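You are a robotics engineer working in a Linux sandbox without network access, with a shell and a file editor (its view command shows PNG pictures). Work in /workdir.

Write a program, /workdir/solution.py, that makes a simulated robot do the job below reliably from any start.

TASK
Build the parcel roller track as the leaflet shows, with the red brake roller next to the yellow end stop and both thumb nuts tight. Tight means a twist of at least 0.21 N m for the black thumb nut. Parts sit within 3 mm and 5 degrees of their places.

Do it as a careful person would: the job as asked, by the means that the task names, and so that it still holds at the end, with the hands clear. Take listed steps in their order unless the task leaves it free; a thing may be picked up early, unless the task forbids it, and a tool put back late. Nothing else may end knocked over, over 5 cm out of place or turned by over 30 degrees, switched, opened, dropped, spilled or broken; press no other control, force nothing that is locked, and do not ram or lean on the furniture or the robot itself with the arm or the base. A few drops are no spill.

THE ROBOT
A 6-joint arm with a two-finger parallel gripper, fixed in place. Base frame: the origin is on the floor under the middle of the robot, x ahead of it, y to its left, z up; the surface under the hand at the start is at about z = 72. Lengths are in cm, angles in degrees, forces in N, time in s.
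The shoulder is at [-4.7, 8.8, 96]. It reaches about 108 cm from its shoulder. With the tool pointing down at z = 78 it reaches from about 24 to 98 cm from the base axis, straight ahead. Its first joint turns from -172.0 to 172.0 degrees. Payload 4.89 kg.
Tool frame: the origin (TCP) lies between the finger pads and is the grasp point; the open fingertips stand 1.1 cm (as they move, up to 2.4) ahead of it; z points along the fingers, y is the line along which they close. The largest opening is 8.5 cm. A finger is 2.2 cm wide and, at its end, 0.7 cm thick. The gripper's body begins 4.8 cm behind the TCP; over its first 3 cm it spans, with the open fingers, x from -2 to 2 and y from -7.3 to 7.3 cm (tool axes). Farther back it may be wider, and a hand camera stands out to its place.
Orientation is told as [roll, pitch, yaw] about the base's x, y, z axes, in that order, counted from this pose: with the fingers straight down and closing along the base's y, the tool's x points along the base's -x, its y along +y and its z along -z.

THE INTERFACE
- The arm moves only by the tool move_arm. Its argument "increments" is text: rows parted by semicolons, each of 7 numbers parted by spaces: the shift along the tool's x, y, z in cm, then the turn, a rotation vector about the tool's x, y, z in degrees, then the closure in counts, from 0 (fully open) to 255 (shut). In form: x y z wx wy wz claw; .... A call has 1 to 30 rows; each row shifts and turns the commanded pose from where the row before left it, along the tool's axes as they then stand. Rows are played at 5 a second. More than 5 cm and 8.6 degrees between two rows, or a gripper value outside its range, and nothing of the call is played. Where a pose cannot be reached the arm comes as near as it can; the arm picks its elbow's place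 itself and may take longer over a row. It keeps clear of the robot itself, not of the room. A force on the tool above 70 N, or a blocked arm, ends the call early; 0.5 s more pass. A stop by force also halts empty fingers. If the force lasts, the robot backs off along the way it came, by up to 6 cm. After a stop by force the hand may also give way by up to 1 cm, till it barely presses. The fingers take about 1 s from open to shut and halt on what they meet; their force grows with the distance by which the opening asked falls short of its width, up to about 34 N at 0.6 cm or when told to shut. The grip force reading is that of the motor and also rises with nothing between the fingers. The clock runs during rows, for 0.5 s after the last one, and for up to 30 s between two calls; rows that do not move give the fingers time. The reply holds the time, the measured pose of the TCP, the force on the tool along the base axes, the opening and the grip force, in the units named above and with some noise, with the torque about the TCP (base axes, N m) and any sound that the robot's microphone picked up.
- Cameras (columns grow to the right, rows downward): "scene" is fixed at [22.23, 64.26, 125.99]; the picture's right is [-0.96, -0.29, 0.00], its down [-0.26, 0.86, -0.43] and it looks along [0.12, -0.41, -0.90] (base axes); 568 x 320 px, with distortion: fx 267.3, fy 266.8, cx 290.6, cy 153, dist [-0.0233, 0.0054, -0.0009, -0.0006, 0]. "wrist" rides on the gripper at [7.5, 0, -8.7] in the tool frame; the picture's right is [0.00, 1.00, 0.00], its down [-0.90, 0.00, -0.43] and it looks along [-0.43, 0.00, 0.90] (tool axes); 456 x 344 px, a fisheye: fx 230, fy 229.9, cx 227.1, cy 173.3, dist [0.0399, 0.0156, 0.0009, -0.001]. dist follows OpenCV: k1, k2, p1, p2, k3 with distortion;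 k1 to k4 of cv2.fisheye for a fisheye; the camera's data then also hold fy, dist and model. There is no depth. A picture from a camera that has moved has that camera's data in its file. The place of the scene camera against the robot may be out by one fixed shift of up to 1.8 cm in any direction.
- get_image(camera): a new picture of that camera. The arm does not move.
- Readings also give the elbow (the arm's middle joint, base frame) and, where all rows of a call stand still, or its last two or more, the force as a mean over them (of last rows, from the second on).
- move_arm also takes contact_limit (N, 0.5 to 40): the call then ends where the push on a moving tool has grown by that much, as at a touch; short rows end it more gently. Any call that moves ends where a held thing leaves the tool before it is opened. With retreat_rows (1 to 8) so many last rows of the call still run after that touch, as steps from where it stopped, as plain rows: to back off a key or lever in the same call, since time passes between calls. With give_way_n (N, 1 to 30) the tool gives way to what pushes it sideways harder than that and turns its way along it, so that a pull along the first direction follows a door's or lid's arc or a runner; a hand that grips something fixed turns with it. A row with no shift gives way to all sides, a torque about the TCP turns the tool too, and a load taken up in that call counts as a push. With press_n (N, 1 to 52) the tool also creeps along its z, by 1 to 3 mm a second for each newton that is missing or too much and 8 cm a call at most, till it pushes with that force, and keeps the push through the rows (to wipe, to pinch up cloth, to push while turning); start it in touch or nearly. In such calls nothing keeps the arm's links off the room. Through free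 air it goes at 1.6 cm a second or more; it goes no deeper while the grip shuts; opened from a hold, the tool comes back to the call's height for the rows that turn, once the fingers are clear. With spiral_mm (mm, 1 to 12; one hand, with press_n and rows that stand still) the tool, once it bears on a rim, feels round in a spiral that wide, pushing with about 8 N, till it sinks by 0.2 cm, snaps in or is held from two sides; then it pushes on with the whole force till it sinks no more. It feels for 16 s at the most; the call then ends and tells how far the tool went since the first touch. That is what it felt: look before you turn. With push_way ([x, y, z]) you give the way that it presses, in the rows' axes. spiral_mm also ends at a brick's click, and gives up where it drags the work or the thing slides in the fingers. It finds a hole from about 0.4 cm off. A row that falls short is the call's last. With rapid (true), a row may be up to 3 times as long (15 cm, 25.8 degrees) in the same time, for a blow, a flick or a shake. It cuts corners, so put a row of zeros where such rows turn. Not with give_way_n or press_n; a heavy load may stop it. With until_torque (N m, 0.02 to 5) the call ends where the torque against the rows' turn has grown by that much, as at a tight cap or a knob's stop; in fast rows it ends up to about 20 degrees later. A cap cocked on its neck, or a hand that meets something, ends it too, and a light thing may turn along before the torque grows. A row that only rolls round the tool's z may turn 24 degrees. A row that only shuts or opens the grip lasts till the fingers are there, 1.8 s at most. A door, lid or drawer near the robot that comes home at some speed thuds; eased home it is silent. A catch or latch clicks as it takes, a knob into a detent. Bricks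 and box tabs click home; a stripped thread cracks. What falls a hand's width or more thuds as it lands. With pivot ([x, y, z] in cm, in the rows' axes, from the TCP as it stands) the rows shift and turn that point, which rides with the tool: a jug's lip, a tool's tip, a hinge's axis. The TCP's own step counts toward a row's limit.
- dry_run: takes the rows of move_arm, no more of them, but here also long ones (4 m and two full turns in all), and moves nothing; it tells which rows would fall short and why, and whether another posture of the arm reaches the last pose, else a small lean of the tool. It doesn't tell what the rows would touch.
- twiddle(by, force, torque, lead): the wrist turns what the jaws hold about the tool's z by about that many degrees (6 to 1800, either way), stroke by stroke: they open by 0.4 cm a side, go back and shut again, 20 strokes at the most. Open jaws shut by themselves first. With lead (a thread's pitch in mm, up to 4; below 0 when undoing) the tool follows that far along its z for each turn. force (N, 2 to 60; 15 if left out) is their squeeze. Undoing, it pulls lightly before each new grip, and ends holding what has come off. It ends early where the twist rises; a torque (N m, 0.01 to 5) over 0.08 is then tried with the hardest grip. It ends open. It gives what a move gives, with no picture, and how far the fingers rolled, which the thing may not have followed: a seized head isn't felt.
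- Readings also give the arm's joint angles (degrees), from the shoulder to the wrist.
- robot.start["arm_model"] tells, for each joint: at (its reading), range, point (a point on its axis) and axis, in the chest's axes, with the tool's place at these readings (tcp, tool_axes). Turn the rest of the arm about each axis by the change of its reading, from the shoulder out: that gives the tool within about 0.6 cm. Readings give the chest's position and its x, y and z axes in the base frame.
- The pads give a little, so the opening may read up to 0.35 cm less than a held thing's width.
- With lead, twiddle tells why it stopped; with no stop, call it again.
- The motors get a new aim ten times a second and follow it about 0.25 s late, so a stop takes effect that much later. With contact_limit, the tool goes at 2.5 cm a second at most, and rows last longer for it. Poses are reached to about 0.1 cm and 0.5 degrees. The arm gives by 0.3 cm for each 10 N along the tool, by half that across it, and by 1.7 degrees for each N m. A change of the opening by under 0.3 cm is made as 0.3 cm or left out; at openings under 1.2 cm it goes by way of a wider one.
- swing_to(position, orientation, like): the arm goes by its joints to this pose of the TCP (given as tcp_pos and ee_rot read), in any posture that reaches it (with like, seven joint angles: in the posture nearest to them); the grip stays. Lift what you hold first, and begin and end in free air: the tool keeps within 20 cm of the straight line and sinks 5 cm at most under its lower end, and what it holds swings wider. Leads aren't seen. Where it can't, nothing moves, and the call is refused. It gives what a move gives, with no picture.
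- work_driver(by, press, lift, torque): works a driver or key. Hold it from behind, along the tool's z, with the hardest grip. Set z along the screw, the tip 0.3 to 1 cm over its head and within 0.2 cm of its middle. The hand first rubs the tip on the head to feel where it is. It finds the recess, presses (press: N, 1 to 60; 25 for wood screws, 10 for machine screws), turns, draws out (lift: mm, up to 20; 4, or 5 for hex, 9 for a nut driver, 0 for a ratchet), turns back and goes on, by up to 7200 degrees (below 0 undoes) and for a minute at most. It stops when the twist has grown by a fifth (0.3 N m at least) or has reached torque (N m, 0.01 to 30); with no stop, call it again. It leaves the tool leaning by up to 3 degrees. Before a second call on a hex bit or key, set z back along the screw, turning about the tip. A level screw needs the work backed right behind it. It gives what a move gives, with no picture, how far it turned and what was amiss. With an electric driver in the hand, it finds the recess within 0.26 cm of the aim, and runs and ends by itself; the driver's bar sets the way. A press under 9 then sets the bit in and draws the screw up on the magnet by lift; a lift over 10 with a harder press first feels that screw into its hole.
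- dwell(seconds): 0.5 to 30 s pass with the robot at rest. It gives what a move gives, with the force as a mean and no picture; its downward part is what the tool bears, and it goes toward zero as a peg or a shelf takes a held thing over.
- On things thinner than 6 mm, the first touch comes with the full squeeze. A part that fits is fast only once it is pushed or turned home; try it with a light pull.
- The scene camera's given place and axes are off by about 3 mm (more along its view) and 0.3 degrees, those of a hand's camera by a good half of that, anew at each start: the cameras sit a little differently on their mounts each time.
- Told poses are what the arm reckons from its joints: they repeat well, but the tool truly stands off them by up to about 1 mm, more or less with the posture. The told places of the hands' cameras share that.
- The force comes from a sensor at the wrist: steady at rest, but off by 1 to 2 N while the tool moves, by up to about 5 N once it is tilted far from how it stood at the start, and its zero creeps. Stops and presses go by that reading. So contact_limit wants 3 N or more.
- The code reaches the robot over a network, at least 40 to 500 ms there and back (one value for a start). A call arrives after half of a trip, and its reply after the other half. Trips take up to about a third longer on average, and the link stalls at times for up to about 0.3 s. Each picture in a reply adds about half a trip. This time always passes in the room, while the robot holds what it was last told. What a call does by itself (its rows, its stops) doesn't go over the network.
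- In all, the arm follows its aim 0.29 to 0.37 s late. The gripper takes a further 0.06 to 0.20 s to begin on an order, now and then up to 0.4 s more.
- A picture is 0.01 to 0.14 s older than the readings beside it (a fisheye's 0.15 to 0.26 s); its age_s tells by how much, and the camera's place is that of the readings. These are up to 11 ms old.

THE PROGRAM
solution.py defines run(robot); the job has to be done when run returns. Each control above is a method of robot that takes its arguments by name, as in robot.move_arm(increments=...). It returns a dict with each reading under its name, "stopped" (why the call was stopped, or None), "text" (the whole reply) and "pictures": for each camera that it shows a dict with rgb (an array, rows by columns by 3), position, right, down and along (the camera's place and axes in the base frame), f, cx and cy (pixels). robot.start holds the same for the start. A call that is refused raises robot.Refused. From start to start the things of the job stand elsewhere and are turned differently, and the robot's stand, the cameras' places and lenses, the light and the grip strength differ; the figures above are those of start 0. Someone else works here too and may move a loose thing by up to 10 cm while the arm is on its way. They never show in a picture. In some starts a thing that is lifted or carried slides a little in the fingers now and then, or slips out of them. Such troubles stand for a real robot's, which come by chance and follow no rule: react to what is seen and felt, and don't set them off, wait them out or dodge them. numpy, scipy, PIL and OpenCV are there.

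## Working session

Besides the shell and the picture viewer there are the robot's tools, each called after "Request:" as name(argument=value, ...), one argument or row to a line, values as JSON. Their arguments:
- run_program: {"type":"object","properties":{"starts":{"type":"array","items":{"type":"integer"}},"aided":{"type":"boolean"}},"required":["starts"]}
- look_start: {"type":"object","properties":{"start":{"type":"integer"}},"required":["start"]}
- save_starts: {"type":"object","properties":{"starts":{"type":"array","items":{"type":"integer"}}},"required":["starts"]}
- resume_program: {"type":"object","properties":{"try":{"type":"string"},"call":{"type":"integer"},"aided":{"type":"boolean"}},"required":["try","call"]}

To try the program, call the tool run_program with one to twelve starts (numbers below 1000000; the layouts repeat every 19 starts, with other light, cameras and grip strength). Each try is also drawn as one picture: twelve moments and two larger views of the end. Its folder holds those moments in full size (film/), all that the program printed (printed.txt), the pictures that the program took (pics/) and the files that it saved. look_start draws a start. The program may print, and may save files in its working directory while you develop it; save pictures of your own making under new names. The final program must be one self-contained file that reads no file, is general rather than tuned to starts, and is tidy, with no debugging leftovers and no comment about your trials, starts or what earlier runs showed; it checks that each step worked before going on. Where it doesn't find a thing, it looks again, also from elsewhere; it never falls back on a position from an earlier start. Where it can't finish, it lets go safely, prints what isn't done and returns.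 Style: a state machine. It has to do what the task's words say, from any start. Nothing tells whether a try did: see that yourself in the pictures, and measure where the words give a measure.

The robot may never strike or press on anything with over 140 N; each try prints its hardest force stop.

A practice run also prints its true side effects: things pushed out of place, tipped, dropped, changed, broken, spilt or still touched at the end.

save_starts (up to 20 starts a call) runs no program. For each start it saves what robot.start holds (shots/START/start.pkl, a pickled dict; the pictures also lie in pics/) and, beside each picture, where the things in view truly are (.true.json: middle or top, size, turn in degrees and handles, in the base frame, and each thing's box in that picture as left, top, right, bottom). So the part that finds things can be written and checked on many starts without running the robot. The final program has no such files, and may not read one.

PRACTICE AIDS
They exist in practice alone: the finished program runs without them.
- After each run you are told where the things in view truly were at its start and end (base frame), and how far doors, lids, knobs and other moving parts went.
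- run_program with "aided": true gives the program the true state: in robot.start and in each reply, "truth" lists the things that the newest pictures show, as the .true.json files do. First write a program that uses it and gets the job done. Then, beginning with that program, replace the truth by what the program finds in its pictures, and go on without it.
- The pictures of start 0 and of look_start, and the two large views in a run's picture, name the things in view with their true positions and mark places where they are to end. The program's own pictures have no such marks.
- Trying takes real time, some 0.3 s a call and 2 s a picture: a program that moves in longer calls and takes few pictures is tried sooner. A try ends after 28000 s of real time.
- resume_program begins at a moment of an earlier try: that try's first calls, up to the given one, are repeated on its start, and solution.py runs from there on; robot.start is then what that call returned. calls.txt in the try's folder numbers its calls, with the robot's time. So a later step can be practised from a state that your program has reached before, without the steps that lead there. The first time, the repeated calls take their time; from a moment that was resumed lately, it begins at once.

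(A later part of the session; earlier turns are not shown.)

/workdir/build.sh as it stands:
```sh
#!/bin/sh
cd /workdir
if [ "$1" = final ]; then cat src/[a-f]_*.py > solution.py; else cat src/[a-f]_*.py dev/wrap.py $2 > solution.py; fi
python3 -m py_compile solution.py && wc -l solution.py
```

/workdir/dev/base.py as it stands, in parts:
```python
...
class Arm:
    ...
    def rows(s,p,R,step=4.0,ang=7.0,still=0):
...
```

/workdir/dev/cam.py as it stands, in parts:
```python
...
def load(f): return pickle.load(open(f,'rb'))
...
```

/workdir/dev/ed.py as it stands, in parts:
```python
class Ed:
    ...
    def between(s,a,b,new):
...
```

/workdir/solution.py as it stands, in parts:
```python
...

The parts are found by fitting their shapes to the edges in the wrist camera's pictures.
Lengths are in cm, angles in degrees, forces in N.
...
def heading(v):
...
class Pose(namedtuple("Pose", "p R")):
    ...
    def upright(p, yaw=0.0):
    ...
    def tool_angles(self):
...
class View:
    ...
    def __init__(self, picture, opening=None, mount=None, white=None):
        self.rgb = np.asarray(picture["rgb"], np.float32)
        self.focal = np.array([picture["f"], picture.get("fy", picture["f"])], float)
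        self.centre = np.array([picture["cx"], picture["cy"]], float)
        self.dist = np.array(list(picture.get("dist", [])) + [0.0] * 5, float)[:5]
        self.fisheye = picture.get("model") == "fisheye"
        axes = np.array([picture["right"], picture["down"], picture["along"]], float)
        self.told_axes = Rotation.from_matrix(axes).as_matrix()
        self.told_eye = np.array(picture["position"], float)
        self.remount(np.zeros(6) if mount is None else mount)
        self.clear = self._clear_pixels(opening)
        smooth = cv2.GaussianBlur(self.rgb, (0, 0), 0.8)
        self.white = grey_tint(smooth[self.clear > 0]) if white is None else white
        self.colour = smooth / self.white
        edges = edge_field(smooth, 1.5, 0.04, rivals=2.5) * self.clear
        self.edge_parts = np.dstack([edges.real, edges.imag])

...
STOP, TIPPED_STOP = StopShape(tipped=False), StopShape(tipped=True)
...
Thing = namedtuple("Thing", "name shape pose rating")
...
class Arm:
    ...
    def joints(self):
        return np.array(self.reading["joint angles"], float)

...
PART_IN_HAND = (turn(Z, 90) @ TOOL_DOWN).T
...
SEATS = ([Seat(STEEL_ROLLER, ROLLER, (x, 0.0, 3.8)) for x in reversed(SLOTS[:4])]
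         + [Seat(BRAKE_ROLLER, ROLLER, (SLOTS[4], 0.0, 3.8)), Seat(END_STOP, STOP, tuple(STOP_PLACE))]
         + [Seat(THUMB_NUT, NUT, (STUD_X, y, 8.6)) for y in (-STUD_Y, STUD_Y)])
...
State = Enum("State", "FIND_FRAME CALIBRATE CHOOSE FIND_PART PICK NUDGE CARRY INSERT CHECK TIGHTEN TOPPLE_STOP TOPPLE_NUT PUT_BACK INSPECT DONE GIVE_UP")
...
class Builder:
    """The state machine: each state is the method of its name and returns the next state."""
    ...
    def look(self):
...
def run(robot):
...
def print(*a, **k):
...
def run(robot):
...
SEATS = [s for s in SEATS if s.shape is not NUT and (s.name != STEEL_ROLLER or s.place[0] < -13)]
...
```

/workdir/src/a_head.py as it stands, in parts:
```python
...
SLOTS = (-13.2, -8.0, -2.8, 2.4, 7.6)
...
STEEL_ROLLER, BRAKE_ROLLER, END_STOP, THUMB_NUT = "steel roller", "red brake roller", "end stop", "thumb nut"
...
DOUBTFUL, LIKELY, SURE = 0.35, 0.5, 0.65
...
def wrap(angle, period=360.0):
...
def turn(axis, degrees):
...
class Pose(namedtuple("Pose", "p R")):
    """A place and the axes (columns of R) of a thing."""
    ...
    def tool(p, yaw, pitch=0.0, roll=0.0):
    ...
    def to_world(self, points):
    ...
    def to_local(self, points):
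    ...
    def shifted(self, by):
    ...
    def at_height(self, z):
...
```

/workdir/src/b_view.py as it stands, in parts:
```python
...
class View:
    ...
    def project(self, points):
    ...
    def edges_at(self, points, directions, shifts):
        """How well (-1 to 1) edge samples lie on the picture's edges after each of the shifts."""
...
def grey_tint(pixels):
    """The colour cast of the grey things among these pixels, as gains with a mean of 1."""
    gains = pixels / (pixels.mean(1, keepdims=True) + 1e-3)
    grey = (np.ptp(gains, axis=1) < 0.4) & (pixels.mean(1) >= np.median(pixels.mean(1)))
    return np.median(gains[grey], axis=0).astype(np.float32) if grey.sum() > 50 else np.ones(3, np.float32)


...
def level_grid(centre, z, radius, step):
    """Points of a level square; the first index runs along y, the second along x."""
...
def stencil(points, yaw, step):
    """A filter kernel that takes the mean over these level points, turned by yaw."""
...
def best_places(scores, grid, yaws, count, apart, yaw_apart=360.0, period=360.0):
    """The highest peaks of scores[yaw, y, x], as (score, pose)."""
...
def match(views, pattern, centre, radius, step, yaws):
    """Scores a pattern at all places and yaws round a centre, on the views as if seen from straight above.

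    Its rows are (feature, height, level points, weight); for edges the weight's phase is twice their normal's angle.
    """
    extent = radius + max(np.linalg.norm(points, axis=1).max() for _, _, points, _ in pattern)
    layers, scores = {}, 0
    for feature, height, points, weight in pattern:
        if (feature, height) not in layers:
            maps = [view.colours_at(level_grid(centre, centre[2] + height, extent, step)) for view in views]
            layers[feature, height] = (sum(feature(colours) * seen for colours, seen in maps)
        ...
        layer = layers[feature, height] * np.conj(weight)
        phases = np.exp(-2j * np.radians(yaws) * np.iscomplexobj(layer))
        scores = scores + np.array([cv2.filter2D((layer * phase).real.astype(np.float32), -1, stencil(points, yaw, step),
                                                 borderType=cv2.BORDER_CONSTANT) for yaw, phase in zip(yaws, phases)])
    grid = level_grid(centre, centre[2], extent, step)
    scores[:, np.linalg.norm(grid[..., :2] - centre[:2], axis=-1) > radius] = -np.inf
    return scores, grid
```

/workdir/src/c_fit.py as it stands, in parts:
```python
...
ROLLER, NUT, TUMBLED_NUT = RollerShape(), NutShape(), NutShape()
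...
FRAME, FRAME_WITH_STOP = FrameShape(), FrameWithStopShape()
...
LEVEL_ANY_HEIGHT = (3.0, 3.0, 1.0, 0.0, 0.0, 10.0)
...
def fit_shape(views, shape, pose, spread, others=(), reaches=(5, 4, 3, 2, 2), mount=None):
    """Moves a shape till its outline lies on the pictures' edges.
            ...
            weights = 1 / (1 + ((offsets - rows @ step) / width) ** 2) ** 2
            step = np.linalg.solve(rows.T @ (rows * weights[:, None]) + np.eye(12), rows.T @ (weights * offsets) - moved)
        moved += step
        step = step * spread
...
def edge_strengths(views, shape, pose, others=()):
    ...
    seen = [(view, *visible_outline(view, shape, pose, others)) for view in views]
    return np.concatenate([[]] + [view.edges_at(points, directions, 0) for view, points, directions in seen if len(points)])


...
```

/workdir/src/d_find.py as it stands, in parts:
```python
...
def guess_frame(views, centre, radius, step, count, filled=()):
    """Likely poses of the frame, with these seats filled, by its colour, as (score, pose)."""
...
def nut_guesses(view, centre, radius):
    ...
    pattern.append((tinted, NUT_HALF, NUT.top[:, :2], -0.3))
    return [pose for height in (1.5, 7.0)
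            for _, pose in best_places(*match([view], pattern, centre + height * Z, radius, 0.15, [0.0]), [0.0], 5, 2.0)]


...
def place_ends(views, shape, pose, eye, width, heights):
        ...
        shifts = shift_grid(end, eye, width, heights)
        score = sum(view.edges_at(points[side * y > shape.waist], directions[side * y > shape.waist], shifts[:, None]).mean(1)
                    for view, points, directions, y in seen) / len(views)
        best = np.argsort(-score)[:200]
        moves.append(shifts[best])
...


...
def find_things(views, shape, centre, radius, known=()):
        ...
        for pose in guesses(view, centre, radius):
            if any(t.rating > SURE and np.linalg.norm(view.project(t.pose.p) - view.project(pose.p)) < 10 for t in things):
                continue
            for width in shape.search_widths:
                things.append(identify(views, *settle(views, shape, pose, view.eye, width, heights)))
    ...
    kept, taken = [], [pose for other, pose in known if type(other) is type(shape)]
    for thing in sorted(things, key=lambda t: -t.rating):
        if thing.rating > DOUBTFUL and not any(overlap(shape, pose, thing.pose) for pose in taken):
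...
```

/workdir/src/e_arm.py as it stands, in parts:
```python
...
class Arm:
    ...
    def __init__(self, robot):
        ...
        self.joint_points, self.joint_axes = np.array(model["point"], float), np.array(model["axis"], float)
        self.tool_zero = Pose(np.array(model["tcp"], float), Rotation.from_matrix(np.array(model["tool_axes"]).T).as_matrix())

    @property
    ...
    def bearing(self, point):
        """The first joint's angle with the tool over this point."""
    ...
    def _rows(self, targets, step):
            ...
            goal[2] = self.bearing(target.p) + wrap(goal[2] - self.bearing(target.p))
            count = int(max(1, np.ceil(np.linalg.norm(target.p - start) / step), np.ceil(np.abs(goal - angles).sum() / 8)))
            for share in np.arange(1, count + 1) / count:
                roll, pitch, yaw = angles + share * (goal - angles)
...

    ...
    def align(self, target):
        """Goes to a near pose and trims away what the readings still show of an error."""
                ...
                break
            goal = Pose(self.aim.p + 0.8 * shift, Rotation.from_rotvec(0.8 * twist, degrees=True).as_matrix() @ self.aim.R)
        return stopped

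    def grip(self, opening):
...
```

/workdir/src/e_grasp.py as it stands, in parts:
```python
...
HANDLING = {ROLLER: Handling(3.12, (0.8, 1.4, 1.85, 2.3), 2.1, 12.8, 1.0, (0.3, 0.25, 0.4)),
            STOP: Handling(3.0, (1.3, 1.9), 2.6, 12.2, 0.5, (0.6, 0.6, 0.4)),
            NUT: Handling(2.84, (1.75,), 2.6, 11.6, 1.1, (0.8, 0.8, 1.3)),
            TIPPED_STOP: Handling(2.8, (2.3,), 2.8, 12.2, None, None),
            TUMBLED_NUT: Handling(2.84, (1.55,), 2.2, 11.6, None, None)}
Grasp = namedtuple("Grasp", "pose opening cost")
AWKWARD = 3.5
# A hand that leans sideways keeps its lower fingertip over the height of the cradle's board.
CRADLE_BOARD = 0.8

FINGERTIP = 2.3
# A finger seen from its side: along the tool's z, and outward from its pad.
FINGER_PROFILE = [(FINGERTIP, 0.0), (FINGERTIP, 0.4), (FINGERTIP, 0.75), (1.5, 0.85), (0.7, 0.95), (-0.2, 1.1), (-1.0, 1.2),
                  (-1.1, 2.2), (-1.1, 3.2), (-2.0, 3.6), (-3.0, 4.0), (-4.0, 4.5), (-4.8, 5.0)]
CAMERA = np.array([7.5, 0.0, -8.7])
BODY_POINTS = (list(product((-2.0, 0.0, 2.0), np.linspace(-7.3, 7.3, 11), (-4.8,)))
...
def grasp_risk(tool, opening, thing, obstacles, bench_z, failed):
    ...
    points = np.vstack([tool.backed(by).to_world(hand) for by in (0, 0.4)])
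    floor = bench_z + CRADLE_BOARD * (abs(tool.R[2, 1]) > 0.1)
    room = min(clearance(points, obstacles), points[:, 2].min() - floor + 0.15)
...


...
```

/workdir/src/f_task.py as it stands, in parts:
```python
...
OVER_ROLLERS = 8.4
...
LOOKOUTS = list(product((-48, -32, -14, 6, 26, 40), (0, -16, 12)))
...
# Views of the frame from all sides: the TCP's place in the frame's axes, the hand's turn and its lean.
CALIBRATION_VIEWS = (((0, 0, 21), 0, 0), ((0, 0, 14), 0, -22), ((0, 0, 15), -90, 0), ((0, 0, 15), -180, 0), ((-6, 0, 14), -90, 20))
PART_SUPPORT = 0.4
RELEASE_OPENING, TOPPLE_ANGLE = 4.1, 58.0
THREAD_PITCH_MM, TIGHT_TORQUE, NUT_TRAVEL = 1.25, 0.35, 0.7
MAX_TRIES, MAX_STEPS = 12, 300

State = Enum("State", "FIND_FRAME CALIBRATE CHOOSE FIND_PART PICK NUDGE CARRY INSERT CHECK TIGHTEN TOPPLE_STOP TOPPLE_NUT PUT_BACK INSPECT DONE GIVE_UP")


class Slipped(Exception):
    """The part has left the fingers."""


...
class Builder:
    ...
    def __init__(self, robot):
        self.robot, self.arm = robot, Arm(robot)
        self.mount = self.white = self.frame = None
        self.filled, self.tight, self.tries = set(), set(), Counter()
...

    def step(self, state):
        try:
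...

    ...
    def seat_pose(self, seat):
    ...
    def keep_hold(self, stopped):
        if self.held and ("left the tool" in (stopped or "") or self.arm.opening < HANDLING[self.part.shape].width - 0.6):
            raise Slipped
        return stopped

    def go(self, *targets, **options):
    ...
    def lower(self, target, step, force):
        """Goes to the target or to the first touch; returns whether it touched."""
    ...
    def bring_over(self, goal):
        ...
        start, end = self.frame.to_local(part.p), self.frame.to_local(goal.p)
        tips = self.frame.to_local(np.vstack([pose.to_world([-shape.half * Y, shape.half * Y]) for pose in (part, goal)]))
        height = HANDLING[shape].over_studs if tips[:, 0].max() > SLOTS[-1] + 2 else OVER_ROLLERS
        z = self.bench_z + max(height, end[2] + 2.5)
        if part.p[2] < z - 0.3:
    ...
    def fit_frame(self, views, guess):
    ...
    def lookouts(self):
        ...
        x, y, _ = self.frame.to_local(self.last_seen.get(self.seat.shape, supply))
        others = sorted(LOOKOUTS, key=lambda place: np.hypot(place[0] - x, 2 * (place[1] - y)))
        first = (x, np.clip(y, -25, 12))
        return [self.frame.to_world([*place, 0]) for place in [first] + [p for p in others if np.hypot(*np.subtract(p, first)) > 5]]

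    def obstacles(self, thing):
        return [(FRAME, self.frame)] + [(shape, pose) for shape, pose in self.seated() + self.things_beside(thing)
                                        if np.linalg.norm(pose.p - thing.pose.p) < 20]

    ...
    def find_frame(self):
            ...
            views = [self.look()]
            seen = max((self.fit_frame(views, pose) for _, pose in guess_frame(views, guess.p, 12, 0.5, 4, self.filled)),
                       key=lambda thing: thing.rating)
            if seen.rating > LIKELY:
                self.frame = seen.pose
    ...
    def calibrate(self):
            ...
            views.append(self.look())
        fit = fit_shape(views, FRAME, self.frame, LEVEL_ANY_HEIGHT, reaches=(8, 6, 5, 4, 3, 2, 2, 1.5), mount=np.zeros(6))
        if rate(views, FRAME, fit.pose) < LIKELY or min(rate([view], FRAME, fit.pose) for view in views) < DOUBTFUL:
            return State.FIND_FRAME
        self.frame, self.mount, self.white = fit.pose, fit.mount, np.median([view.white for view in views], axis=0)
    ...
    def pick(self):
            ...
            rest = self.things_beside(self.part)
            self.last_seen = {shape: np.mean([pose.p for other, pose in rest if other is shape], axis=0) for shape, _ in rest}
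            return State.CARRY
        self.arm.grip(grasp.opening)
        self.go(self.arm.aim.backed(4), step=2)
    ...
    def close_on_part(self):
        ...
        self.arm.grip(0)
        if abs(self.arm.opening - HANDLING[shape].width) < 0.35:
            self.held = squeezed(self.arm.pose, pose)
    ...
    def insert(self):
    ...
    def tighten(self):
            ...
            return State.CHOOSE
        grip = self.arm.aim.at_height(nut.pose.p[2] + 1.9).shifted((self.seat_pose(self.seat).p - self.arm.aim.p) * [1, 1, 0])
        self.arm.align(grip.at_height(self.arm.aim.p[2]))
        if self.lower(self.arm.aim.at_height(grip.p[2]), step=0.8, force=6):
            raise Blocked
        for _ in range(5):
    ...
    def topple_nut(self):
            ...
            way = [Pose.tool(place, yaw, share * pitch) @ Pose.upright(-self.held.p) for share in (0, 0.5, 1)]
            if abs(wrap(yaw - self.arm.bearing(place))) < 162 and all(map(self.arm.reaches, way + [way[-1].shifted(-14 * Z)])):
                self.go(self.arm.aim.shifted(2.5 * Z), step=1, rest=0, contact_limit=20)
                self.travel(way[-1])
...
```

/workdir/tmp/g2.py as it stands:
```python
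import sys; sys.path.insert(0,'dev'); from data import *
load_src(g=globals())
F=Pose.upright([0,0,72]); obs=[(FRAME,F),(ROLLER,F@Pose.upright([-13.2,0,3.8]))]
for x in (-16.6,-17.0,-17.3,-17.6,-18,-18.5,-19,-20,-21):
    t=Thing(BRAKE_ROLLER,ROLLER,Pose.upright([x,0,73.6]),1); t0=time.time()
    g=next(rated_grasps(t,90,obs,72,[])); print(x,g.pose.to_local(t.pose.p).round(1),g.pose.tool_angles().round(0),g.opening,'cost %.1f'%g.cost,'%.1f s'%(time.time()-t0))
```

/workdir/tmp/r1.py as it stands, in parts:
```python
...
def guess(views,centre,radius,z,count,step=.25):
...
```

```bash
cd /workdir && cat > tmp/e1.py <<'EOF'
import sys; sys.path.insert(0,'dev'); from ed import Ed
f=Ed('src/f_task.py')
f.rep("if abs(self.arm.opening - HANDLING[shape].width) < 0.35:","if -0.35 < self.arm.opening - HANDLING[shape].width < 0.2:")
g=Ed('src/e_grasp.py')
g.rep("(1.3, 1.9), 2.6","(1.55, 2.0), 2.6")
g.between("# A hand that leans sideways","\nFINGERTIP","# Where the part is tall enough, the fingertips stay over the height of the tray's rim and the cradle's board.\nRIM_HEIGHT = 0.85\n")
g.rep("floor = bench_z + CRADLE_BOARD * (abs(tool.R[2, 1]) > 0.1)","floor = bench_z + (0 if thing.name == THUMB_NUT else RIM_HEIGHT)")
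EOF
python3 tmp/e1.py; OMP_NUM_THREADS=1 python3 tmp/g2.py; grep -h '  grip' runs/0{0[789],1,2}*/log.txt 2>/dev/null | awk '{print $3}' | sort | uniq -c | tr '\n' ' ' | sed 's/  */ /g'
```

```text
-16.6 [-0.  -0.   1.9] [20.  0. 90.] 4.6 cost 8.5 1.1 s
-17.0 [-0.  -0.   2.3] [-20.   0.  90.] 3.9 cost 6.1 1.1 s
-17.3 [0.  0.  2.3] [-14.   0.  90.] 3.9 cost 4.5 1.1 s
-17.6 [0.  0.  2.3] [-14.   0.  90.] 3.9 cost 2.3 0.4 s
-18 [0.  0.  2.3] [-8.  0. 90.] 4.6 cost 2.3 0.4 s
-18.5 [0.  0.  2.3] [-8.  0. 90.] 4.6 cost 1.8 0.2 s
-19 [0.  0.  2.3] [-8.  0. 90.] 4.6 cost 1.8 0.2 s
-20 [0.  0.  2.3] [-8.  0. 90.] 4.6 cost 1.8 0.2 s
-21 [0.  0.  1.8] [ 0.  0. 90.] 4.6 cost 1.1 0.1 s
 5 2.79 8 2.8 32 2.81 4 2.82 12 2.83 14 2.84 17 2.85 1 2.87 35 2.88 5 2.89 1 2.95 1 2.96 6 2.99 37 3.0 14 3.01 1 3.02 2 3.04 1 3.07 16 3.11 33 3.12 42 3.13 45 3.14 5 3.15 10 3.16 6 3.17 1 3.2 1 3.21 1 3.28 
```

```bash
cd /workdir && grep -h 'twid' runs/021_start110/log.txt | cut -c1-420; sed -i 's#cat src/\[a-f\]_\*.py > solution.py#python3 dev/join.py#' build.sh && cat > dev/join.py <<'EOF'
import glob
parts=[open(f).read().strip('\n') for f in sorted(glob.glob('/workdir/src/[a-f]_*.py'))]
open('/workdir/solution.py','w').write('\n\n\n'.join(parts)+'\n')
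EOF
./build.sh final; awk 'length>120{print FILENAME":"FNR": "length}' src/*.py; python3 -m pyflakes solution.py 2>&1 | head; python3 - <<'EOF'
import re,collections
s=open('/workdir/solution.py').read()
c=collections.Counter(re.findall(r'[A-Za-z_]\w*',s))
import ast
names=set()
for n in ast.walk(ast.parse(s)):
    if isinstance(n,(ast.FunctionDef,ast.ClassDef)): names.add(n.name)
    if isinstance(n,ast.Name) and isinstance(n.ctx,ast.Store): names.add(n.id)
    if isinstance(n,ast.Attribute) and isinstance(n.ctx,ast.Store): names.add(n.attr)
    if isinstance(n,ast.arg): names.add(n.arg)
print(sorted(n for n in names if c[n]==1))
EOF
```

```text
   [274] twid t=575.7 [49.63, 49.48, 83.12] [-0.1, -0.6, -109.4] F[0.29, -0.19, -0.27] T[-0.01, 0.05, -0.03] w4.2 {'by': 1800, 'force': 15, 'torque': 0.35, 'lead': 1.25} ['fingers rolled: 1100.0', 'strokes: 7']
   [275] twid t=639.8 [49.61, 49.45, 82.92] [-0.3, 0.2, -109.3] F[0.07, 0.07, -0.36] T[-0.05, 0.01, -0.02] w4.2 {'by': 1800, 'force': 15, 'torque': 0.35, 'lead': 1.25} ['fingers rolled: 900.0', 'strokes: 6']
   [276] twid t=665.8 [49.6, 49.47, 82.92] [-0.3, 0.2, -48.1] F[0.14, 0.26, -0.19] T[-0.01, -0.01, -0.02] w4.24 {'by': 1800, 'force': 15, 'torque': 0.35, 'lead': 1.25} ['fingers rolled: 128.0', 'strokes: 3', 'stopped: the twist at the wrist rose to the torque asked for']
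   [306] twid t=788.4 [49.54, 59.48, 83.1] [-0.5, -0.2, -110.1] F[0.68, -0.21, -0.17] T[-0.01, 0.08, -0.03] w4.33 {'by': 1800, 'force': 15, 'torque': 0.35, 'lead': 1.25} ['fingers rolled: 1100.0', 'strokes: 7']
   [307] twid t=852.5 [49.52, 59.51, 82.88] [-0.1, 0.4, -110.3] F[0.18, -0.16, -0.05] T[-0.02, 0.0, -0.04] w4.2 {'by': 1800, 'force': 15, 'torque': 0.35, 'lead': 1.25} ['fingers rolled: 900.0', 'strokes: 6']
   [308] twid t=877.8 [49.49, 59.49, 82.84] [0.3, 0.2, -42.1] F[0.45, -0.65, -0.41] T[0.06, 0.04, -0.02] w4.24 {'by': 1800, 'force': 15, 'torque': 0.35, 'lead': 1.25} ['fingers rolled: 128.0', 'strokes: 3', 'stopped: the twist at the wrist rose to the torque asked for']
1629 solution.py
src/b_view.py:196: 121
src/c_fit.py:250: 121
src/c_fit.py:266: 124
src/d_find.py:59: 121
src/d_find.py:110: 126
src/d_find.py:206: 123
src/e_arm.py:20: 126
src/e_arm.py:81: 123
src/e_arm.py:122: 123
src/e_grasp.py:19: 124
src/f_task.py:18: 131
src/f_task.py:24: 153
src/f_task.py:125: 122
src/f_task.py:173: 122
src/f_task.py:275: 132
src/f_task.py:309: 121
src/f_task.py:322: 122
src/f_task.py:396: 126
src/f_task.py:477: 126
src/f_task.py:518: 127
python3.13: No module named pyflakes
['__matmul__', 'calibrate', 'carry', 'check', 'choose', 'find_frame', 'find_part', 'insert', 'inspect', 'nudge', 'pick', 'put_back', 'run', 'topple_nut', 'topple_stop']
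```

```bash
cd /workdir && cat > tmp/e1.py <<'EOF'
import sys; sys.path.insert(0,'dev'); from ed import Ed
b=Ed('src/b_view.py')
b.between("        phases = np.exp(","    grid = level_grid(centre, centre[2], extent","""        phases = np.exp(-2j * np.radians(yaws) * np.iscomplexobj(layer))
        scores = scores + np.array([
            cv2.filter2D((layer * phase).real.astype(np.float32), -1, stencil(points, yaw, step),
                         borderType=cv2.BORDER_CONSTANT) for yaw, phase in zip(yaws, phases)])
""")
c=Ed('src/c_fit.py')
c.rep("""            step = np.linalg.solve(rows.T @ (rows * weights[:, None]) + np.eye(12), rows.T @ (weights * offsets) - moved)
""","""            weighted = rows.T * weights
            step = np.linalg.solve(weighted @ rows + np.eye(12), weighted @ offsets - moved)
""")
c.rep("""    return np.concatenate([[]] + [view.edges_at(points, directions, 0) for view, points, directions in seen if len(points)])
""","""    strengths = [view.edges_at(points, directions, 0) for view, points, directions in seen if len(points)]
    return np.concatenate(strengths) if strengths else np.zeros(0)
""")
d=Ed('src/d_find.py')
d.rep("""    return [pose for height in (1.5, 7.0)
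            for _, pose in best_places(*match([view], pattern, centre + height * Z, radius, 0.15, [0.0]), [0.0], 5, 2.0)]
""","""    levels = [match([view], pattern, centre + height * Z, radius, 0.15, [0.0]) for height in (1.5, 7.0)]
    return [pose for scores, grid in levels for _, pose in best_places(scores, grid, [0.0], 5, 2.0)]
""")
d.rep("""        score = sum(view.edges_at(points[side * y > shape.waist], directions[side * y > shape.waist], shifts[:, None]).mean(1)
                    for view, points, directions, y in seen) / len(views)
""","""        score = 0
        for view, points, directions, y in seen:
            at_end = side * y > shape.waist
            score += view.edges_at(points[at_end], directions[at_end], shifts[:, None]).mean(1) / len(views)
""")
d.rep("""            if any(t.rating > SURE and np.linalg.norm(view.project(t.pose.p) - view.project(pose.p)) < 10 for t in things):
                continue
""","""            found = [view.project(thing.pose.p) for thing in things if thing.rating > SURE]
            if any(np.linalg.norm(pixel - view.project(pose.p)) < 10 for pixel in found):
                continue
""")
d.rep("key=lambda t: -t.rating","key=lambda thing: -thing.rating")
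a=Ed('src/e_arm.py')
a.rep("""        self.tool_zero = Pose(np.array(model["tcp"], float), Rotation.from_matrix(np.array(model["tool_axes"]).T).as_matrix())
""","""        tool_axes = Rotation.from_matrix(np.array(model["tool_axes"]).T).as_matrix()
        self.tool_zero = Pose(np.array(model["tcp"], float), tool_axes)
""")
a.rep("""            count = int(max(1, np.ceil(np.linalg.norm(target.p - start) / step), np.ceil(np.abs(goal - angles).sum() / 8)))
""","""            count = int(np.ceil(max(1, np.linalg.norm(target.p - start) / step, np.abs(goal - angles).sum() / 8)))
""")
a.rep("""            goal = Pose(self.aim.p + 0.8 * shift, Rotation.from_rotvec(0.8 * twist, degrees=True).as_matrix() @ self.aim.R)
""","""            goal = Pose(self.aim.p + 0.8 * shift, turn(twist, 0.8 * np.linalg.norm(twist)) @ self.aim.R)
""")
g=Ed('src/e_grasp.py')
g.between("FINGER_PROFILE = [","CAMERA =","""FINGER_PROFILE = [(FINGERTIP, 0.0), (FINGERTIP, 0.4), (FINGERTIP, 0.75), (1.5, 0.85), (0.7, 0.95), (-0.2, 1.1),
                  (-1.0, 1.2), (-1.1, 2.2), (-1.1, 3.2), (-2.0, 3.6), (-3.0, 4.0), (-4.0, 4.5), (-4.8, 5.0)]
""")
g.rep("AWKWARD = 3.5\n","# A grasp that costs more than this is likely to touch something.\nAWKWARD = 3.5\n")
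f=Ed('src/f_task.py')
f.between("CALIBRATION_VIEWS =","PART_SUPPORT","""CALIBRATION_VIEWS = (((0, 0, 21), 0, 0), ((0, 0, 14), 0, -22), ((0, 0, 15), -90, 0), ((0, 0, 15), -180, 0),
                     ((-6, 0, 14), -90, 20))
# The share of a part's outline that has to lie on edges for a fit to be believed.
""")
f.between('State = Enum(','class Slipped','''State = Enum("State", "FIND_FRAME CALIBRATE CHOOSE FIND_PART PICK NUDGE CARRY INSERT CHECK TIGHTEN "
                      "TOPPLE_STOP TOPPLE_NUT PUT_BACK INSPECT DONE GIVE_UP")


''')
f.between("        self.mount = self.white","    def step(","""        # The wrist camera's corrections and the frame's pose.
        self.mount = self.white = self.frame = None
        # The seats: the one in work, those filled, those with a tight nut, and the tries at each.
        self.seat, self.filled, self.tight, self.tries = None, set(), set(), Counter()
        # The part for that seat, the views that show it, the things seen with it, and its pose in the hand.
        self.part, self.views, self.neighbours, self.held = None, [], [], None
        # What has gone amiss with that part.
        self.misses, self.nudges, self.failed_grasps, self.ruled_out = 0, 0, [], []
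        # Where parts of each shape first lay and were last seen; once a part is lost, a nut may lie any way up.
        self.first_places, self.last_seen, self.nut_shape = {}, {}, NUT

""")
f.rep("""        if self.held and ("left the tool" in (stopped or "") or self.arm.opening < HANDLING[self.part.shape].width - 0.6):
            raise Slipped
        return stopped
""","""        \"\"\"Passes on why the arm stopped, unless the held part is gone.\"\"\"
        if self.held:
            if "left the tool" in (stopped or "") or self.arm.opening < HANDLING[self.part.shape].width - 0.6:
                raise Slipped
        return stopped
""")
f.rep("""        tips = self.frame.to_local(np.vstack([pose.to_world([-shape.half * Y, shape.half * Y]) for pose in (part, goal)]))
        height = HANDLING[shape].over_studs if tips[:, 0].max() > SLOTS[-1] + 2 else OVER_ROLLERS
""","""        tips = np.vstack([pose.to_world([-shape.half * Y, shape.half * Y]) for pose in (part, goal)])
        height = HANDLING[shape].over_studs if self.frame.to_local(tips)[:, 0].max() > SLOTS[-1] + 2 else OVER_ROLLERS
""")
f.between("        others = sorted(LOOKOUTS","    def obstacles(","""        first = (x, np.clip(y, -25, 12))
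        others = [place for place in LOOKOUTS if np.hypot(*np.subtract(place, first)) > 5]
        others.sort(key=lambda place: np.hypot(place[0] - x, 2 * (place[1] - y)))
        return [self.frame.to_world([*place, 0]) for place in [first] + others]

""")
f.rep("""            seen = max((self.fit_frame(views, pose) for _, pose in guess_frame(views, guess.p, 12, 0.5, 4, self.filled)),
                       key=lambda thing: thing.rating)
""","""            starts = guess_frame(views, guess.p, 12, 0.5, 4, self.filled)
            seen = max((self.fit_frame(views, pose) for _, pose in starts), key=lambda thing: thing.rating)
""")
f.rep("""        fit = fit_shape(views, FRAME, self.frame, LEVEL_ANY_HEIGHT, reaches=(8, 6, 5, 4, 3, 2, 2, 1.5), mount=np.zeros(6))
""","""        fit = fit_shape(views, FRAME, self.frame, LEVEL_ANY_HEIGHT, reaches=(8, 6, 5, 4, 3, 2, 2, 1.5),
                        mount=np.zeros(6))
""")
f.rep("""            self.last_seen = {shape: np.mean([pose.p for other, pose in rest if other is shape], axis=0) for shape, _ in rest}
""","""            self.last_seen = {shape: np.mean([pose.p for other, pose in rest if other is shape], axis=0)
                              for shape, _ in rest}
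""")
f.rep("""        grip = self.arm.aim.at_height(nut.pose.p[2] + 1.9).shifted((self.seat_pose(self.seat).p - self.arm.aim.p) * [1, 1, 0])
        self.arm.align(grip.at_height(self.arm.aim.p[2]))
        if self.lower(self.arm.aim.at_height(grip.p[2]), step=0.8, force=6):
""","""        self.arm.align(Pose(self.seat_pose(self.seat).p, self.arm.aim.R).at_height(self.arm.aim.p[2]))
        if self.lower(self.arm.aim.at_height(nut.pose.p[2] + 1.9), step=0.8, force=6):
""")
f.rep("""            if abs(wrap(yaw - self.arm.bearing(place))) < 162 and all(map(self.arm.reaches, way + [way[-1].shifted(-14 * Z)])):
""","""            down = way[-1].shifted(-14 * Z)
            if abs(wrap(yaw - self.arm.bearing(place))) < 162 and all(map(self.arm.reaches, way + [down])):
""")
for name,doc in dict(
  find_frame="Looks from above at each place where the frame may be, till its shape fits there.",
  choose="Takes the first seat in the leaflet's order that isn't finished.",
  find_part="Looks from one place after another for the seat's part.",
  pick="Grasps the part, after a last look that it hasn't been moved.",
  carry="Takes the part to its seat; one that lies the wrong way up is set right first.",
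  insert="Lines the part up with its seat, lowers it to a touch, and lets go only if it has gone in.",
  check="Sees whether the part sits in its seat.",
  tighten="Turns the nut down its stud; it is tight once the torque was reached and it is seen to sit low.",
  give_up="Sets down what is held, lifts the hand clear and tells what is left.").items():
    f.rep(f"    def {name}(self):\n", f'    def {name}(self):\n        """{doc}"""\n')
EOF
python3 tmp/e1.py; awk 'length>120{print FILENAME":"FNR": "length}' src/*.py; ./build.sh final; grep -n "tool_for\b" src/f_task.py | head -3
```

```text
1657 solution.py
172:    def tool_for(self, part_pose):
189:            way.append(self.tool_for(Pose(self.frame.to_world(corner), self.frame.R).at_height(z)))
190:        self.go(*filter(self.arm.reaches, way), self.tool_for(goal.at_height(z)), step=3, rest=3)
```

```bash
cd /workdir && cat > tmp/fuzz.py <<'EOF'
import sys, pickle, glob, traceback, time, warnings
import numpy as np
warnings.simplefilter('error')
sys.path.insert(0,'.')
import solution as S
from solution import *
start=pickle.load(open('shots/200/start.pkl','rb'))
real=[pickle.load(open(f,'rb'))['rgb'] for f in sorted(glob.glob('runs/021_start110/v*.pkl'))[2::9]]
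real=[r for r in real if r.shape==start['pictures']['wrist']['rgb'].shape]
class Mock:
    class Refused(Exception): pass
    def __init__(s,mode,rng,flaky): s.start=start; s.r=dict(start); s.mode=mode; s.rng=rng; s.flaky=flaky; s.pose=Pose.tool(start['tcp_pos'],start['ee_rot'][2]); s.w=8.5
    def reading(s,stopped=None):
        a=s.pose.tool_angles(); j=list(start['joint angles']); j[0]=heading(s.pose.p)-10; j[6]=wrap(j[0]-a[2])
        return dict(s.r,tcp_pos=list(s.pose.p),ee_rot=list(a),width=s.w,stopped=stopped,text='',**{'joint angles':j})
    def move_arm(s,increments,**k):
        rows=np.array([[float(v) for v in r.split()] for r in increments.split(';')])
        assert np.isfinite(rows).all() and len(rows)<=30
        assert np.linalg.norm(rows[:,:3],axis=1).max()<=5 and np.linalg.norm(rows[:,3:6],axis=1).max()<=8.6, rows
        if s.rng.random()<s.flaky/3: raise s.Refused()
        for r in rows: s.pose=s.pose@Pose(r[:3],Rotation.from_rotvec(r[3:6],degrees=True).as_matrix())
        s.w=max(8.5*(1-rows[-1,6]/255),2.95)
        return s.reading('stopped in row 1' if s.rng.random()<s.flaky else None)
    def twiddle(s,**k): return s.reading('torque')
    def get_image(s,camera):
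        p=dict(start['pictures'][camera]); shape=p['rgb'].shape
        p['rgb']={'black':np.zeros(shape,np.uint8),'white':np.full(shape,255,np.uint8),'noise':s.rng.integers(0,255,shape).astype(np.uint8),'real':real[s.rng.integers(len(real))] if camera=='wrist' else p['rgb']}[s.mode]
        if camera=='wrist':
            p['position']=s.pose.to_world([7.5,0,-8.7]); p['right'],p['down'],p['along']=np.array([[0,1,0],[-.9,0,-.43],[-.43,0,.9]])@s.pose.R.T
        return dict(s.reading(),pictures={camera:p})
rng=np.random.default_rng(int(sys.argv[1])); bad=0; t0=time.time()
for mode in sys.argv[2:]:
    try: S.run(Mock(mode,rng,0.0))
    except Exception: traceback.print_exc(limit=-3); bad+=1
    for state in State:
        if state is State.DONE: continue
        for seat in (SEATS[1],SEATS[5],SEATS[7]):
            if (state in (State.TIGHTEN,State.TOPPLE_NUT) and seat.shape is not NUT) or (state is State.TOPPLE_STOP and seat.shape is not STOP): continue
            if state in (State.FIND_FRAME,State.INSPECT,State.CALIBRATE) and seat is not SEATS[7]: continue
            m=Mock(mode,rng,rng.choice([0,0,0.2])); b=Builder(m); b.frame=Pose.upright([38,55,72],5); b.mount=np.zeros(6); b.white=np.ones(3,np.float32)
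            b.seat=seat; b.filled=set(SEATS[:SEATS.index(seat)]); b.tries[seat]=2
            if state is State.FIND_PART: b.track_frame=lambda v: True; b.lookouts=lambda f=b.lookouts: f()[:2]
            b.part=Thing(seat.name,seat.shape,b.frame@Pose.upright([rng.choice([-17,17.5,25]),0,1.5]),0.8); b.views=[b.look()]
            if state.name in 'CARRY INSERT TOPPLE_STOP TOPPLE_NUT PUT_BACK GIVE_UP'.split(): b.held=Pose(np.array([0,0,1.2]),PART_IN_HAND); b.arm.grip(0) if not m.flaky else None
            try: b.give_up() if state is State.GIVE_UP else b.step(state)
            except Exception: print('FAIL',mode,state,seat.name); traceback.print_exc(limit=-2); bad+=1
    print(mode,'bad',bad,'%.0f s'%(time.time()-t0),flush=True)
EOF
export OMP_NUM_THREADS=1; (timeout 560 python3 tmp/fuzz.py 1 black noise > tmp/fz1.txt 2>&1 &) ; timeout 560 python3 tmp/fuzz.py 2 white real > tmp/fz2.txt 2>&1; sleep 5; cut -c1-170 tmp/fz1.txt tmp/fz2.txt | head -70
```

```text
Exception ignored in: <_io.FileIO name='shots/200/start.pkl' mode='rb' closefd=True>
Traceback (most recent call last):
  File "/workdir/tmp/fuzz.py", line 7, in <module>
    start=pickle.load(open('shots/200/start.pkl','rb'))
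ResourceWarning: unclosed file <_io.BufferedReader name='shots/200/start.pkl'>
Exception ignored in: <_io.FileIO name='runs/021_start110/v004.pkl' mode='rb' closefd=True>
Traceback (most recent call last):
  File "/workdir/tmp/fuzz.py", line 8, in <module>
    real=[pickle.load(open(f,'rb'))['rgb'] for f in sorted(glob.glob('runs/021_start110/v*.pkl'))[2::9]]
ResourceWarning: unclosed file <_io.BufferedReader name='runs/021_start110/v004.pkl'>
Exception ignored in: <_io.FileIO name='runs/021_start110/v031.pkl' mode='rb' closefd=True>
Traceback (most recent call last):
  File "/workdir/tmp/fuzz.py", line 8, in <module>
    real=[pickle.load(open(f,'rb'))['rgb'] for f in sorted(glob.glob('runs/021_start110/v*.pkl'))[2::9]]
ResourceWarning: unclosed file <_io.BufferedReader name='runs/021_start110/v031.pkl'>
Exception ignored in: <_io.FileIO name='runs/021_start110/v065.pkl' mode='rb' closefd=True>
Traceback (most recent call last):
  File "/workdir/tmp/fuzz.py", line 8, in <module>
    real=[pickle.load(open(f,'rb'))['rgb'] for f in sorted(glob.glob('runs/021_start110/v*.pkl'))[2::9]]
ResourceWarning: unclosed file <_io.BufferedReader name='runs/021_start110/v065.pkl'>
Exception ignored in: <_io.FileIO name='runs/021_start110/v095.pkl' mode='rb' closefd=True>
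Traceback (most recent call last):
  File "/workdir/tmp/fuzz.py", line 8, in <module>
    real=[pickle.load(open(f,'rb'))['rgb'] for f in sorted(glob.glob('runs/021_start110/v*.pkl'))[2::9]]
ResourceWarning: unclosed file <_io.BufferedReader name='runs/021_start110/v095.pkl'>
Exception ignored in: <_io.FileIO name='runs/021_start110/v129.pkl' mode='rb' closefd=True>
Traceback (most recent call last):
  File "/workdir/tmp/fuzz.py", line 8, in <module>
    real=[pickle.load(open(f,'rb'))['rgb'] for f in sorted(glob.glob('runs/021_start110/v*.pkl'))[2::9]]
ResourceWarning: unclosed file <_io.BufferedReader name='runs/021_start110/v129.pkl'>
Exception ignored in: <_io.FileIO name='runs/021_start110/v165.pkl' mode='rb' closefd=True>
Traceback (most recent call last):
  File "/workdir/tmp/fuzz.py", line 8, in <module>
    real=[pickle.load(open(f,'rb'))['rgb'] for f in sorted(glob.glob('runs/021_start110/v*.pkl'))[2::9]]
ResourceWarning: unclosed file <_io.BufferedReader name='runs/021_start110/v165.pkl'>
Exception ignored in: <_io.FileIO name='runs/021_start110/v198.pkl' mode='rb' closefd=True>
Traceback (most recent call last):
  File "/workdir/tmp/fuzz.py", line 8, in <module>
    real=[pickle.load(open(f,'rb'))['rgb'] for f in sorted(glob.glob('runs/021_start110/v*.pkl'))[2::9]]
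ResourceWarning: unclosed file <_io.BufferedReader name='runs/021_start110/v198.pkl'>
Exception ignored in: <_io.FileIO name='runs/021_start110/v234.pkl' mode='rb' closefd=True>
Traceback (most recent call last):
  File "/workdir/tmp/fuzz.py", line 8, in <module>
    real=[pickle.load(open(f,'rb'))['rgb'] for f in sorted(glob.glob('runs/021_start110/v*.pkl'))[2::9]]
ResourceWarning: unclosed file <_io.BufferedReader name='runs/021_start110/v234.pkl'>
Exception ignored in: <_io.FileIO name='runs/021_start110/v269.pkl' mode='rb' closefd=True>
Traceback (most recent call last):
  File "/workdir/tmp/fuzz.py", line 8, in <module>
    real=[pickle.load(open(f,'rb'))['rgb'] for f in sorted(glob.glob('runs/021_start110/v*.pkl'))[2::9]]
ResourceWarning: unclosed file <_io.BufferedReader name='runs/021_start110/v269.pkl'>
Exception ignored in: <_io.FileIO name='runs/021_start110/v312.pkl' mode='rb' closefd=True>
Traceback (most recent call last):
  File "/workdir/tmp/fuzz.py", line 8, in <module>
    real=[pickle.load(open(f,'rb'))['rgb'] for f in sorted(glob.glob('runs/021_start110/v*.pkl'))[2::9]]
ResourceWarning: unclosed file <_io.BufferedReader name='runs/021_start110/v312.pkl'>
Traceback (most recent call last):
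  File "/workdir/solution.py", line 1379, in find_frame
    for guess in self.frame_guesses():
                 ~~~~~~~~~~~~~~~~~~^^
  File "/workdir/solution.py", line 1336, in frame_guesses
    views = [View(self.robot.get_image(camera="scene")["pictures"]["scene"]), self.look()]
             ~~~~^^^^^^^^^^^^^^^^^^^^^^^^^^^^^^^^^^^^^^^^^^^^^^^^^^^^^^^^^^^
  File "/workdir/solution.py", line 136, in __init__
    self.colour = smooth / self.white
                  ~~~~~~~^~~~~~~~~~~~
RuntimeWarning: invalid value encountered in divide
Traceback (most recent call last):
  File "/workdir/solution.py", line 1336, in frame_guesses
    views = [View(self.robot.get_image(camera="scene")["pictures"]["scene"]), self.look()]
             ~~~~^^^^^^^^^^^^^^^^^^^^^^^^^^^^^^^^^^^^^^^^^^^^^^^^^^^^^^^^^^^
```

```bash
cd /workdir && for f in tmp/fz1.txt tmp/fz2.txt; do grep -E '^(FAIL|[a-zA-Z]*(Error|Warning)|black|white|noise|real|Not done)' $f | grep -v Resource | sed 's/^FAIL.*/FAIL/' | cut -c1-140 | sort | uniq -c; done
```

```text
      4 FAIL
      2 Not done: 1 x end stop to fit, 2 x thumb nut to fit
      2 Not done: 1 x thumb nut to tighten, 1 x thumb nut to fit
      2 Not done: 3 x steel roller to fit, 1 x red brake roller to fit, 1 x end stop to fit, 2 x thumb nut to fit
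      1 Not done: 4 x steel roller to fit, 1 x red brake roller to fit, 1 x end stop to fit, 2 x thumb nut to fit
      2 RuntimeWarning: invalid value encountered in divide
      1 black bad 4 26 s
      1 noise bad 5 69 s
      1 FAIL
      2 Not done: 1 x end stop to fit, 2 x thumb nut to fit
      2 Not done: 1 x thumb nut to tighten, 1 x thumb nut to fit
      2 Not done: 3 x steel roller to fit, 1 x red brake roller to fit, 1 x end stop to fit, 2 x thumb nut to fit
      2 Not done: 4 x steel roller to fit, 1 x red brake roller to fit, 1 x end stop to fit, 2 x thumb nut to fit
      1 real bad 1 74 s
      1 white bad 1 34 s
```

```bash
cd /workdir && grep -h -A12 '^FAIL' tmp/fz1.txt tmp/fz2.txt | grep -E '^FAIL|line |Refused|Error|Warning:' | cut -c1-140 | grep -v fuzz.py
```

```text
FAIL black State.FIND_FRAME thumb nut
FAIL black State.TOPPLE_NUT thumb nut
FAIL black State.PUT_BACK end stop
  File "/workdir/solution.py", line 1228, in travel
  File "/workdir/solution.py", line 1203, in go
FAIL noise State.CALIBRATE thumb nut
FAIL white State.FIND_FRAME thumb nut
```

```bash
cd /workdir && grep -A14 -E '^FAIL (black State.TOPPLE|black State.PUT|noise|white)' tmp/fz1.txt tmp/fz2.txt -h | cut -c1-130 | head -30; tail -25 tmp/fz2.txt | cut -c1-130; grep -c . tmp/fz1.txt; grep -B9 -E '^[A-Za-z_.]*Refused|Blocked' tmp/fz1.txt | cut -c1-120 | head -40
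```

```text
FAIL black State.TOPPLE_NUT thumb nut
FAIL black State.PUT_BACK end stop
Not done: 3 x steel roller to fit, 1 x red brake roller to fit, 1 x end stop to fit, 2 x thumb nut to fit
Not done: 1 x end stop to fit, 2 x thumb nut to fit
Not done: 1 x thumb nut to tighten, 1 x thumb nut to fit
black bad 4 26 s
Traceback (most recent call last):
  File "/workdir/solution.py", line 1228, in travel
    self.go(*way, step=3.5, rest=0)
    ~~~~~~~^^^^^^^^^^^^^^^^^^^^^^^^
  File "/workdir/solution.py", line 1203, in go
    raise Blocked
solution.Blocked

During handling of the above exception, another exception occurred:

--
FAIL noise State.CALIBRATE thumb nut
Not done: 3 x steel roller to fit, 1 x red brake roller to fit, 1 x end stop to fit, 2 x thumb nut to fit
Not done: 1 x end stop to fit, 2 x thumb nut to fit
Not done: 1 x thumb nut to tighten, 1 x thumb nut to fit
noise bad 5 69 s
--
FAIL white State.FIND_FRAME thumb nut
Not done: 3 x steel roller to fit, 1 x red brake roller to fit, 1 x end stop to fit, 2 x thumb nut to fit
Not done: 1 x end stop to fit, 2 x thumb nut to fit
Not done: 1 x thumb nut to tighten, 1 x thumb nut to fit
white bad 1 34 s
Not done: 4 x steel roller to fit, 1 x red brake roller to fit, 1 x end stop to fit, 2 x thumb nut to fit
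Not done: 3 x steel roller to fit, 1 x red brake roller to fit, 1 x end stop to fit, 2 x thumb nut to fit
  File "/workdir/solution.py", line 1203, in go
    raise Blocked
solution.Blocked

During handling of the above exception, another exception occurred:

Traceback (most recent call last):
  File "/workdir/solution.py", line 923, in play
    self.reading = self.robot.move_arm(increments=text, **options)
                   ~~~~~~~~~~~~~~~~~~~^^^^^^^^^^^^^^^^^^^^^^^^^^^^
  File "/workdir/tmp/fuzz.py", line 20, in move_arm
    if s.rng.random()<s.flaky/3: raise s.Refused()
                                 ^^^^^^^^^^^^^^^^^
Mock.Refused
Not done: 4 x steel roller to fit, 1 x red brake roller to fit, 1 x end stop to fit, 2 x thumb nut to fit
FAIL white State.FIND_FRAME thumb nut
Not done: 3 x steel roller to fit, 1 x red brake roller to fit, 1 x end stop to fit, 2 x thumb nut to fit
Not done: 1 x end stop to fit, 2 x thumb nut to fit
Not done: 1 x thumb nut to tighten, 1 x thumb nut to fit
white bad 1 34 s
Not done: 4 x steel roller to fit, 1 x red brake roller to fit, 1 x end stop to fit, 2 x thumb nut to fit
Not done: 3 x steel roller to fit, 1 x red brake roller to fit, 1 x end stop to fit, 2 x thumb nut to fit
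Not done: 1 x end stop to fit, 2 x thumb nut to fit
Not done: 1 x thumb nut to tighten, 1 x thumb nut to fit
real bad 1 74 s
135
  File "/workdir/solution.py", line 136, in __init__
    self.colour = smooth / self.white
                  ~~~~~~~^~~~~~~~~~~~
RuntimeWarning: invalid value encountered in divide
Traceback (most recent call last):
  File "/workdir/solution.py", line 1602, in topple_nut
    self.go(self.arm.aim.shifted(2.5 * Z), step=1, rest=0, contact_limit=20)
    ~~~~~~~^^^^^^^^^^^^^^^^^^^^^^^^^^^^^^^^^^^^^^^^^^^^^^^^^^^^^^^^^^^^^^^^^
  File "/workdir/solution.py", line 1203, in go
    raise Blocked
solution.Blocked
--
During handling of the above exception, another exception occurred:

Traceback (most recent call last):
  File "/workdir/solution.py", line 923, in play
    self.reading = self.robot.move_arm(increments=text, **options)
                   ~~~~~~~~~~~~~~~~~~~^^^^^^^^^^^^^^^^^^^^^^^^^^^^
  File "/workdir/tmp/fuzz.py", line 20, in move_arm
    if s.rng.random()<s.flaky/3: raise s.Refused()
                                 ^^^^^^^^^^^^^^^^^
Mock.Refused
Traceback (most recent call last):
  File "/workdir/solution.py", line 1254, in bring_over
    self.go(*filter(self.arm.reaches, way), self.tool_for(goal.at_height(z)), step=3, rest=3)
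    ~~~~~~~^^^^^^^^^^^^^^^^^^^^^^^^^^^^^^^^^^^^^^^^^^^^^^^^^^^^^^^^^^^^^^^^^^^^^^^^^^^^^^^^^^
  File "/workdir/solution.py", line 1203, in go
    raise Blocked
solution.Blocked
--
During handling of the above exception, another exception occurred:

Traceback (most recent call last):
  File "/workdir/solution.py", line 923, in play
    self.reading = self.robot.move_arm(increments=text, **options)
                   ~~~~~~~~~~~~~~~~~~~^^^^^^^^^^^^^^^^^^^^^^^^^^^^
  File "/workdir/tmp/fuzz.py", line 20, in move_arm
    if s.rng.random()<s.flaky/3: raise s.Refused()
                                 ^^^^^^^^^^^^^^^^^
Mock.Refused
```

```bash
cd /workdir && python3 - <<'EOF'
import sys; sys.path.insert(0,'dev'); from ed import Ed
Ed('src/b_view.py').rep("    gains = pixels / (pixels.mean(1, keepdims=True) + 1e-3)\n","    gains = (pixels + 1e-3) / (pixels.mean(1, keepdims=True) + 1e-3)\n")
EOF
./build.sh dev; df -h /workdir | tail -1; du -sh runs
```

```text
1725 solution.py
/dev/vda        252G  5.9G   76G   8% /
4.4G	runs
```

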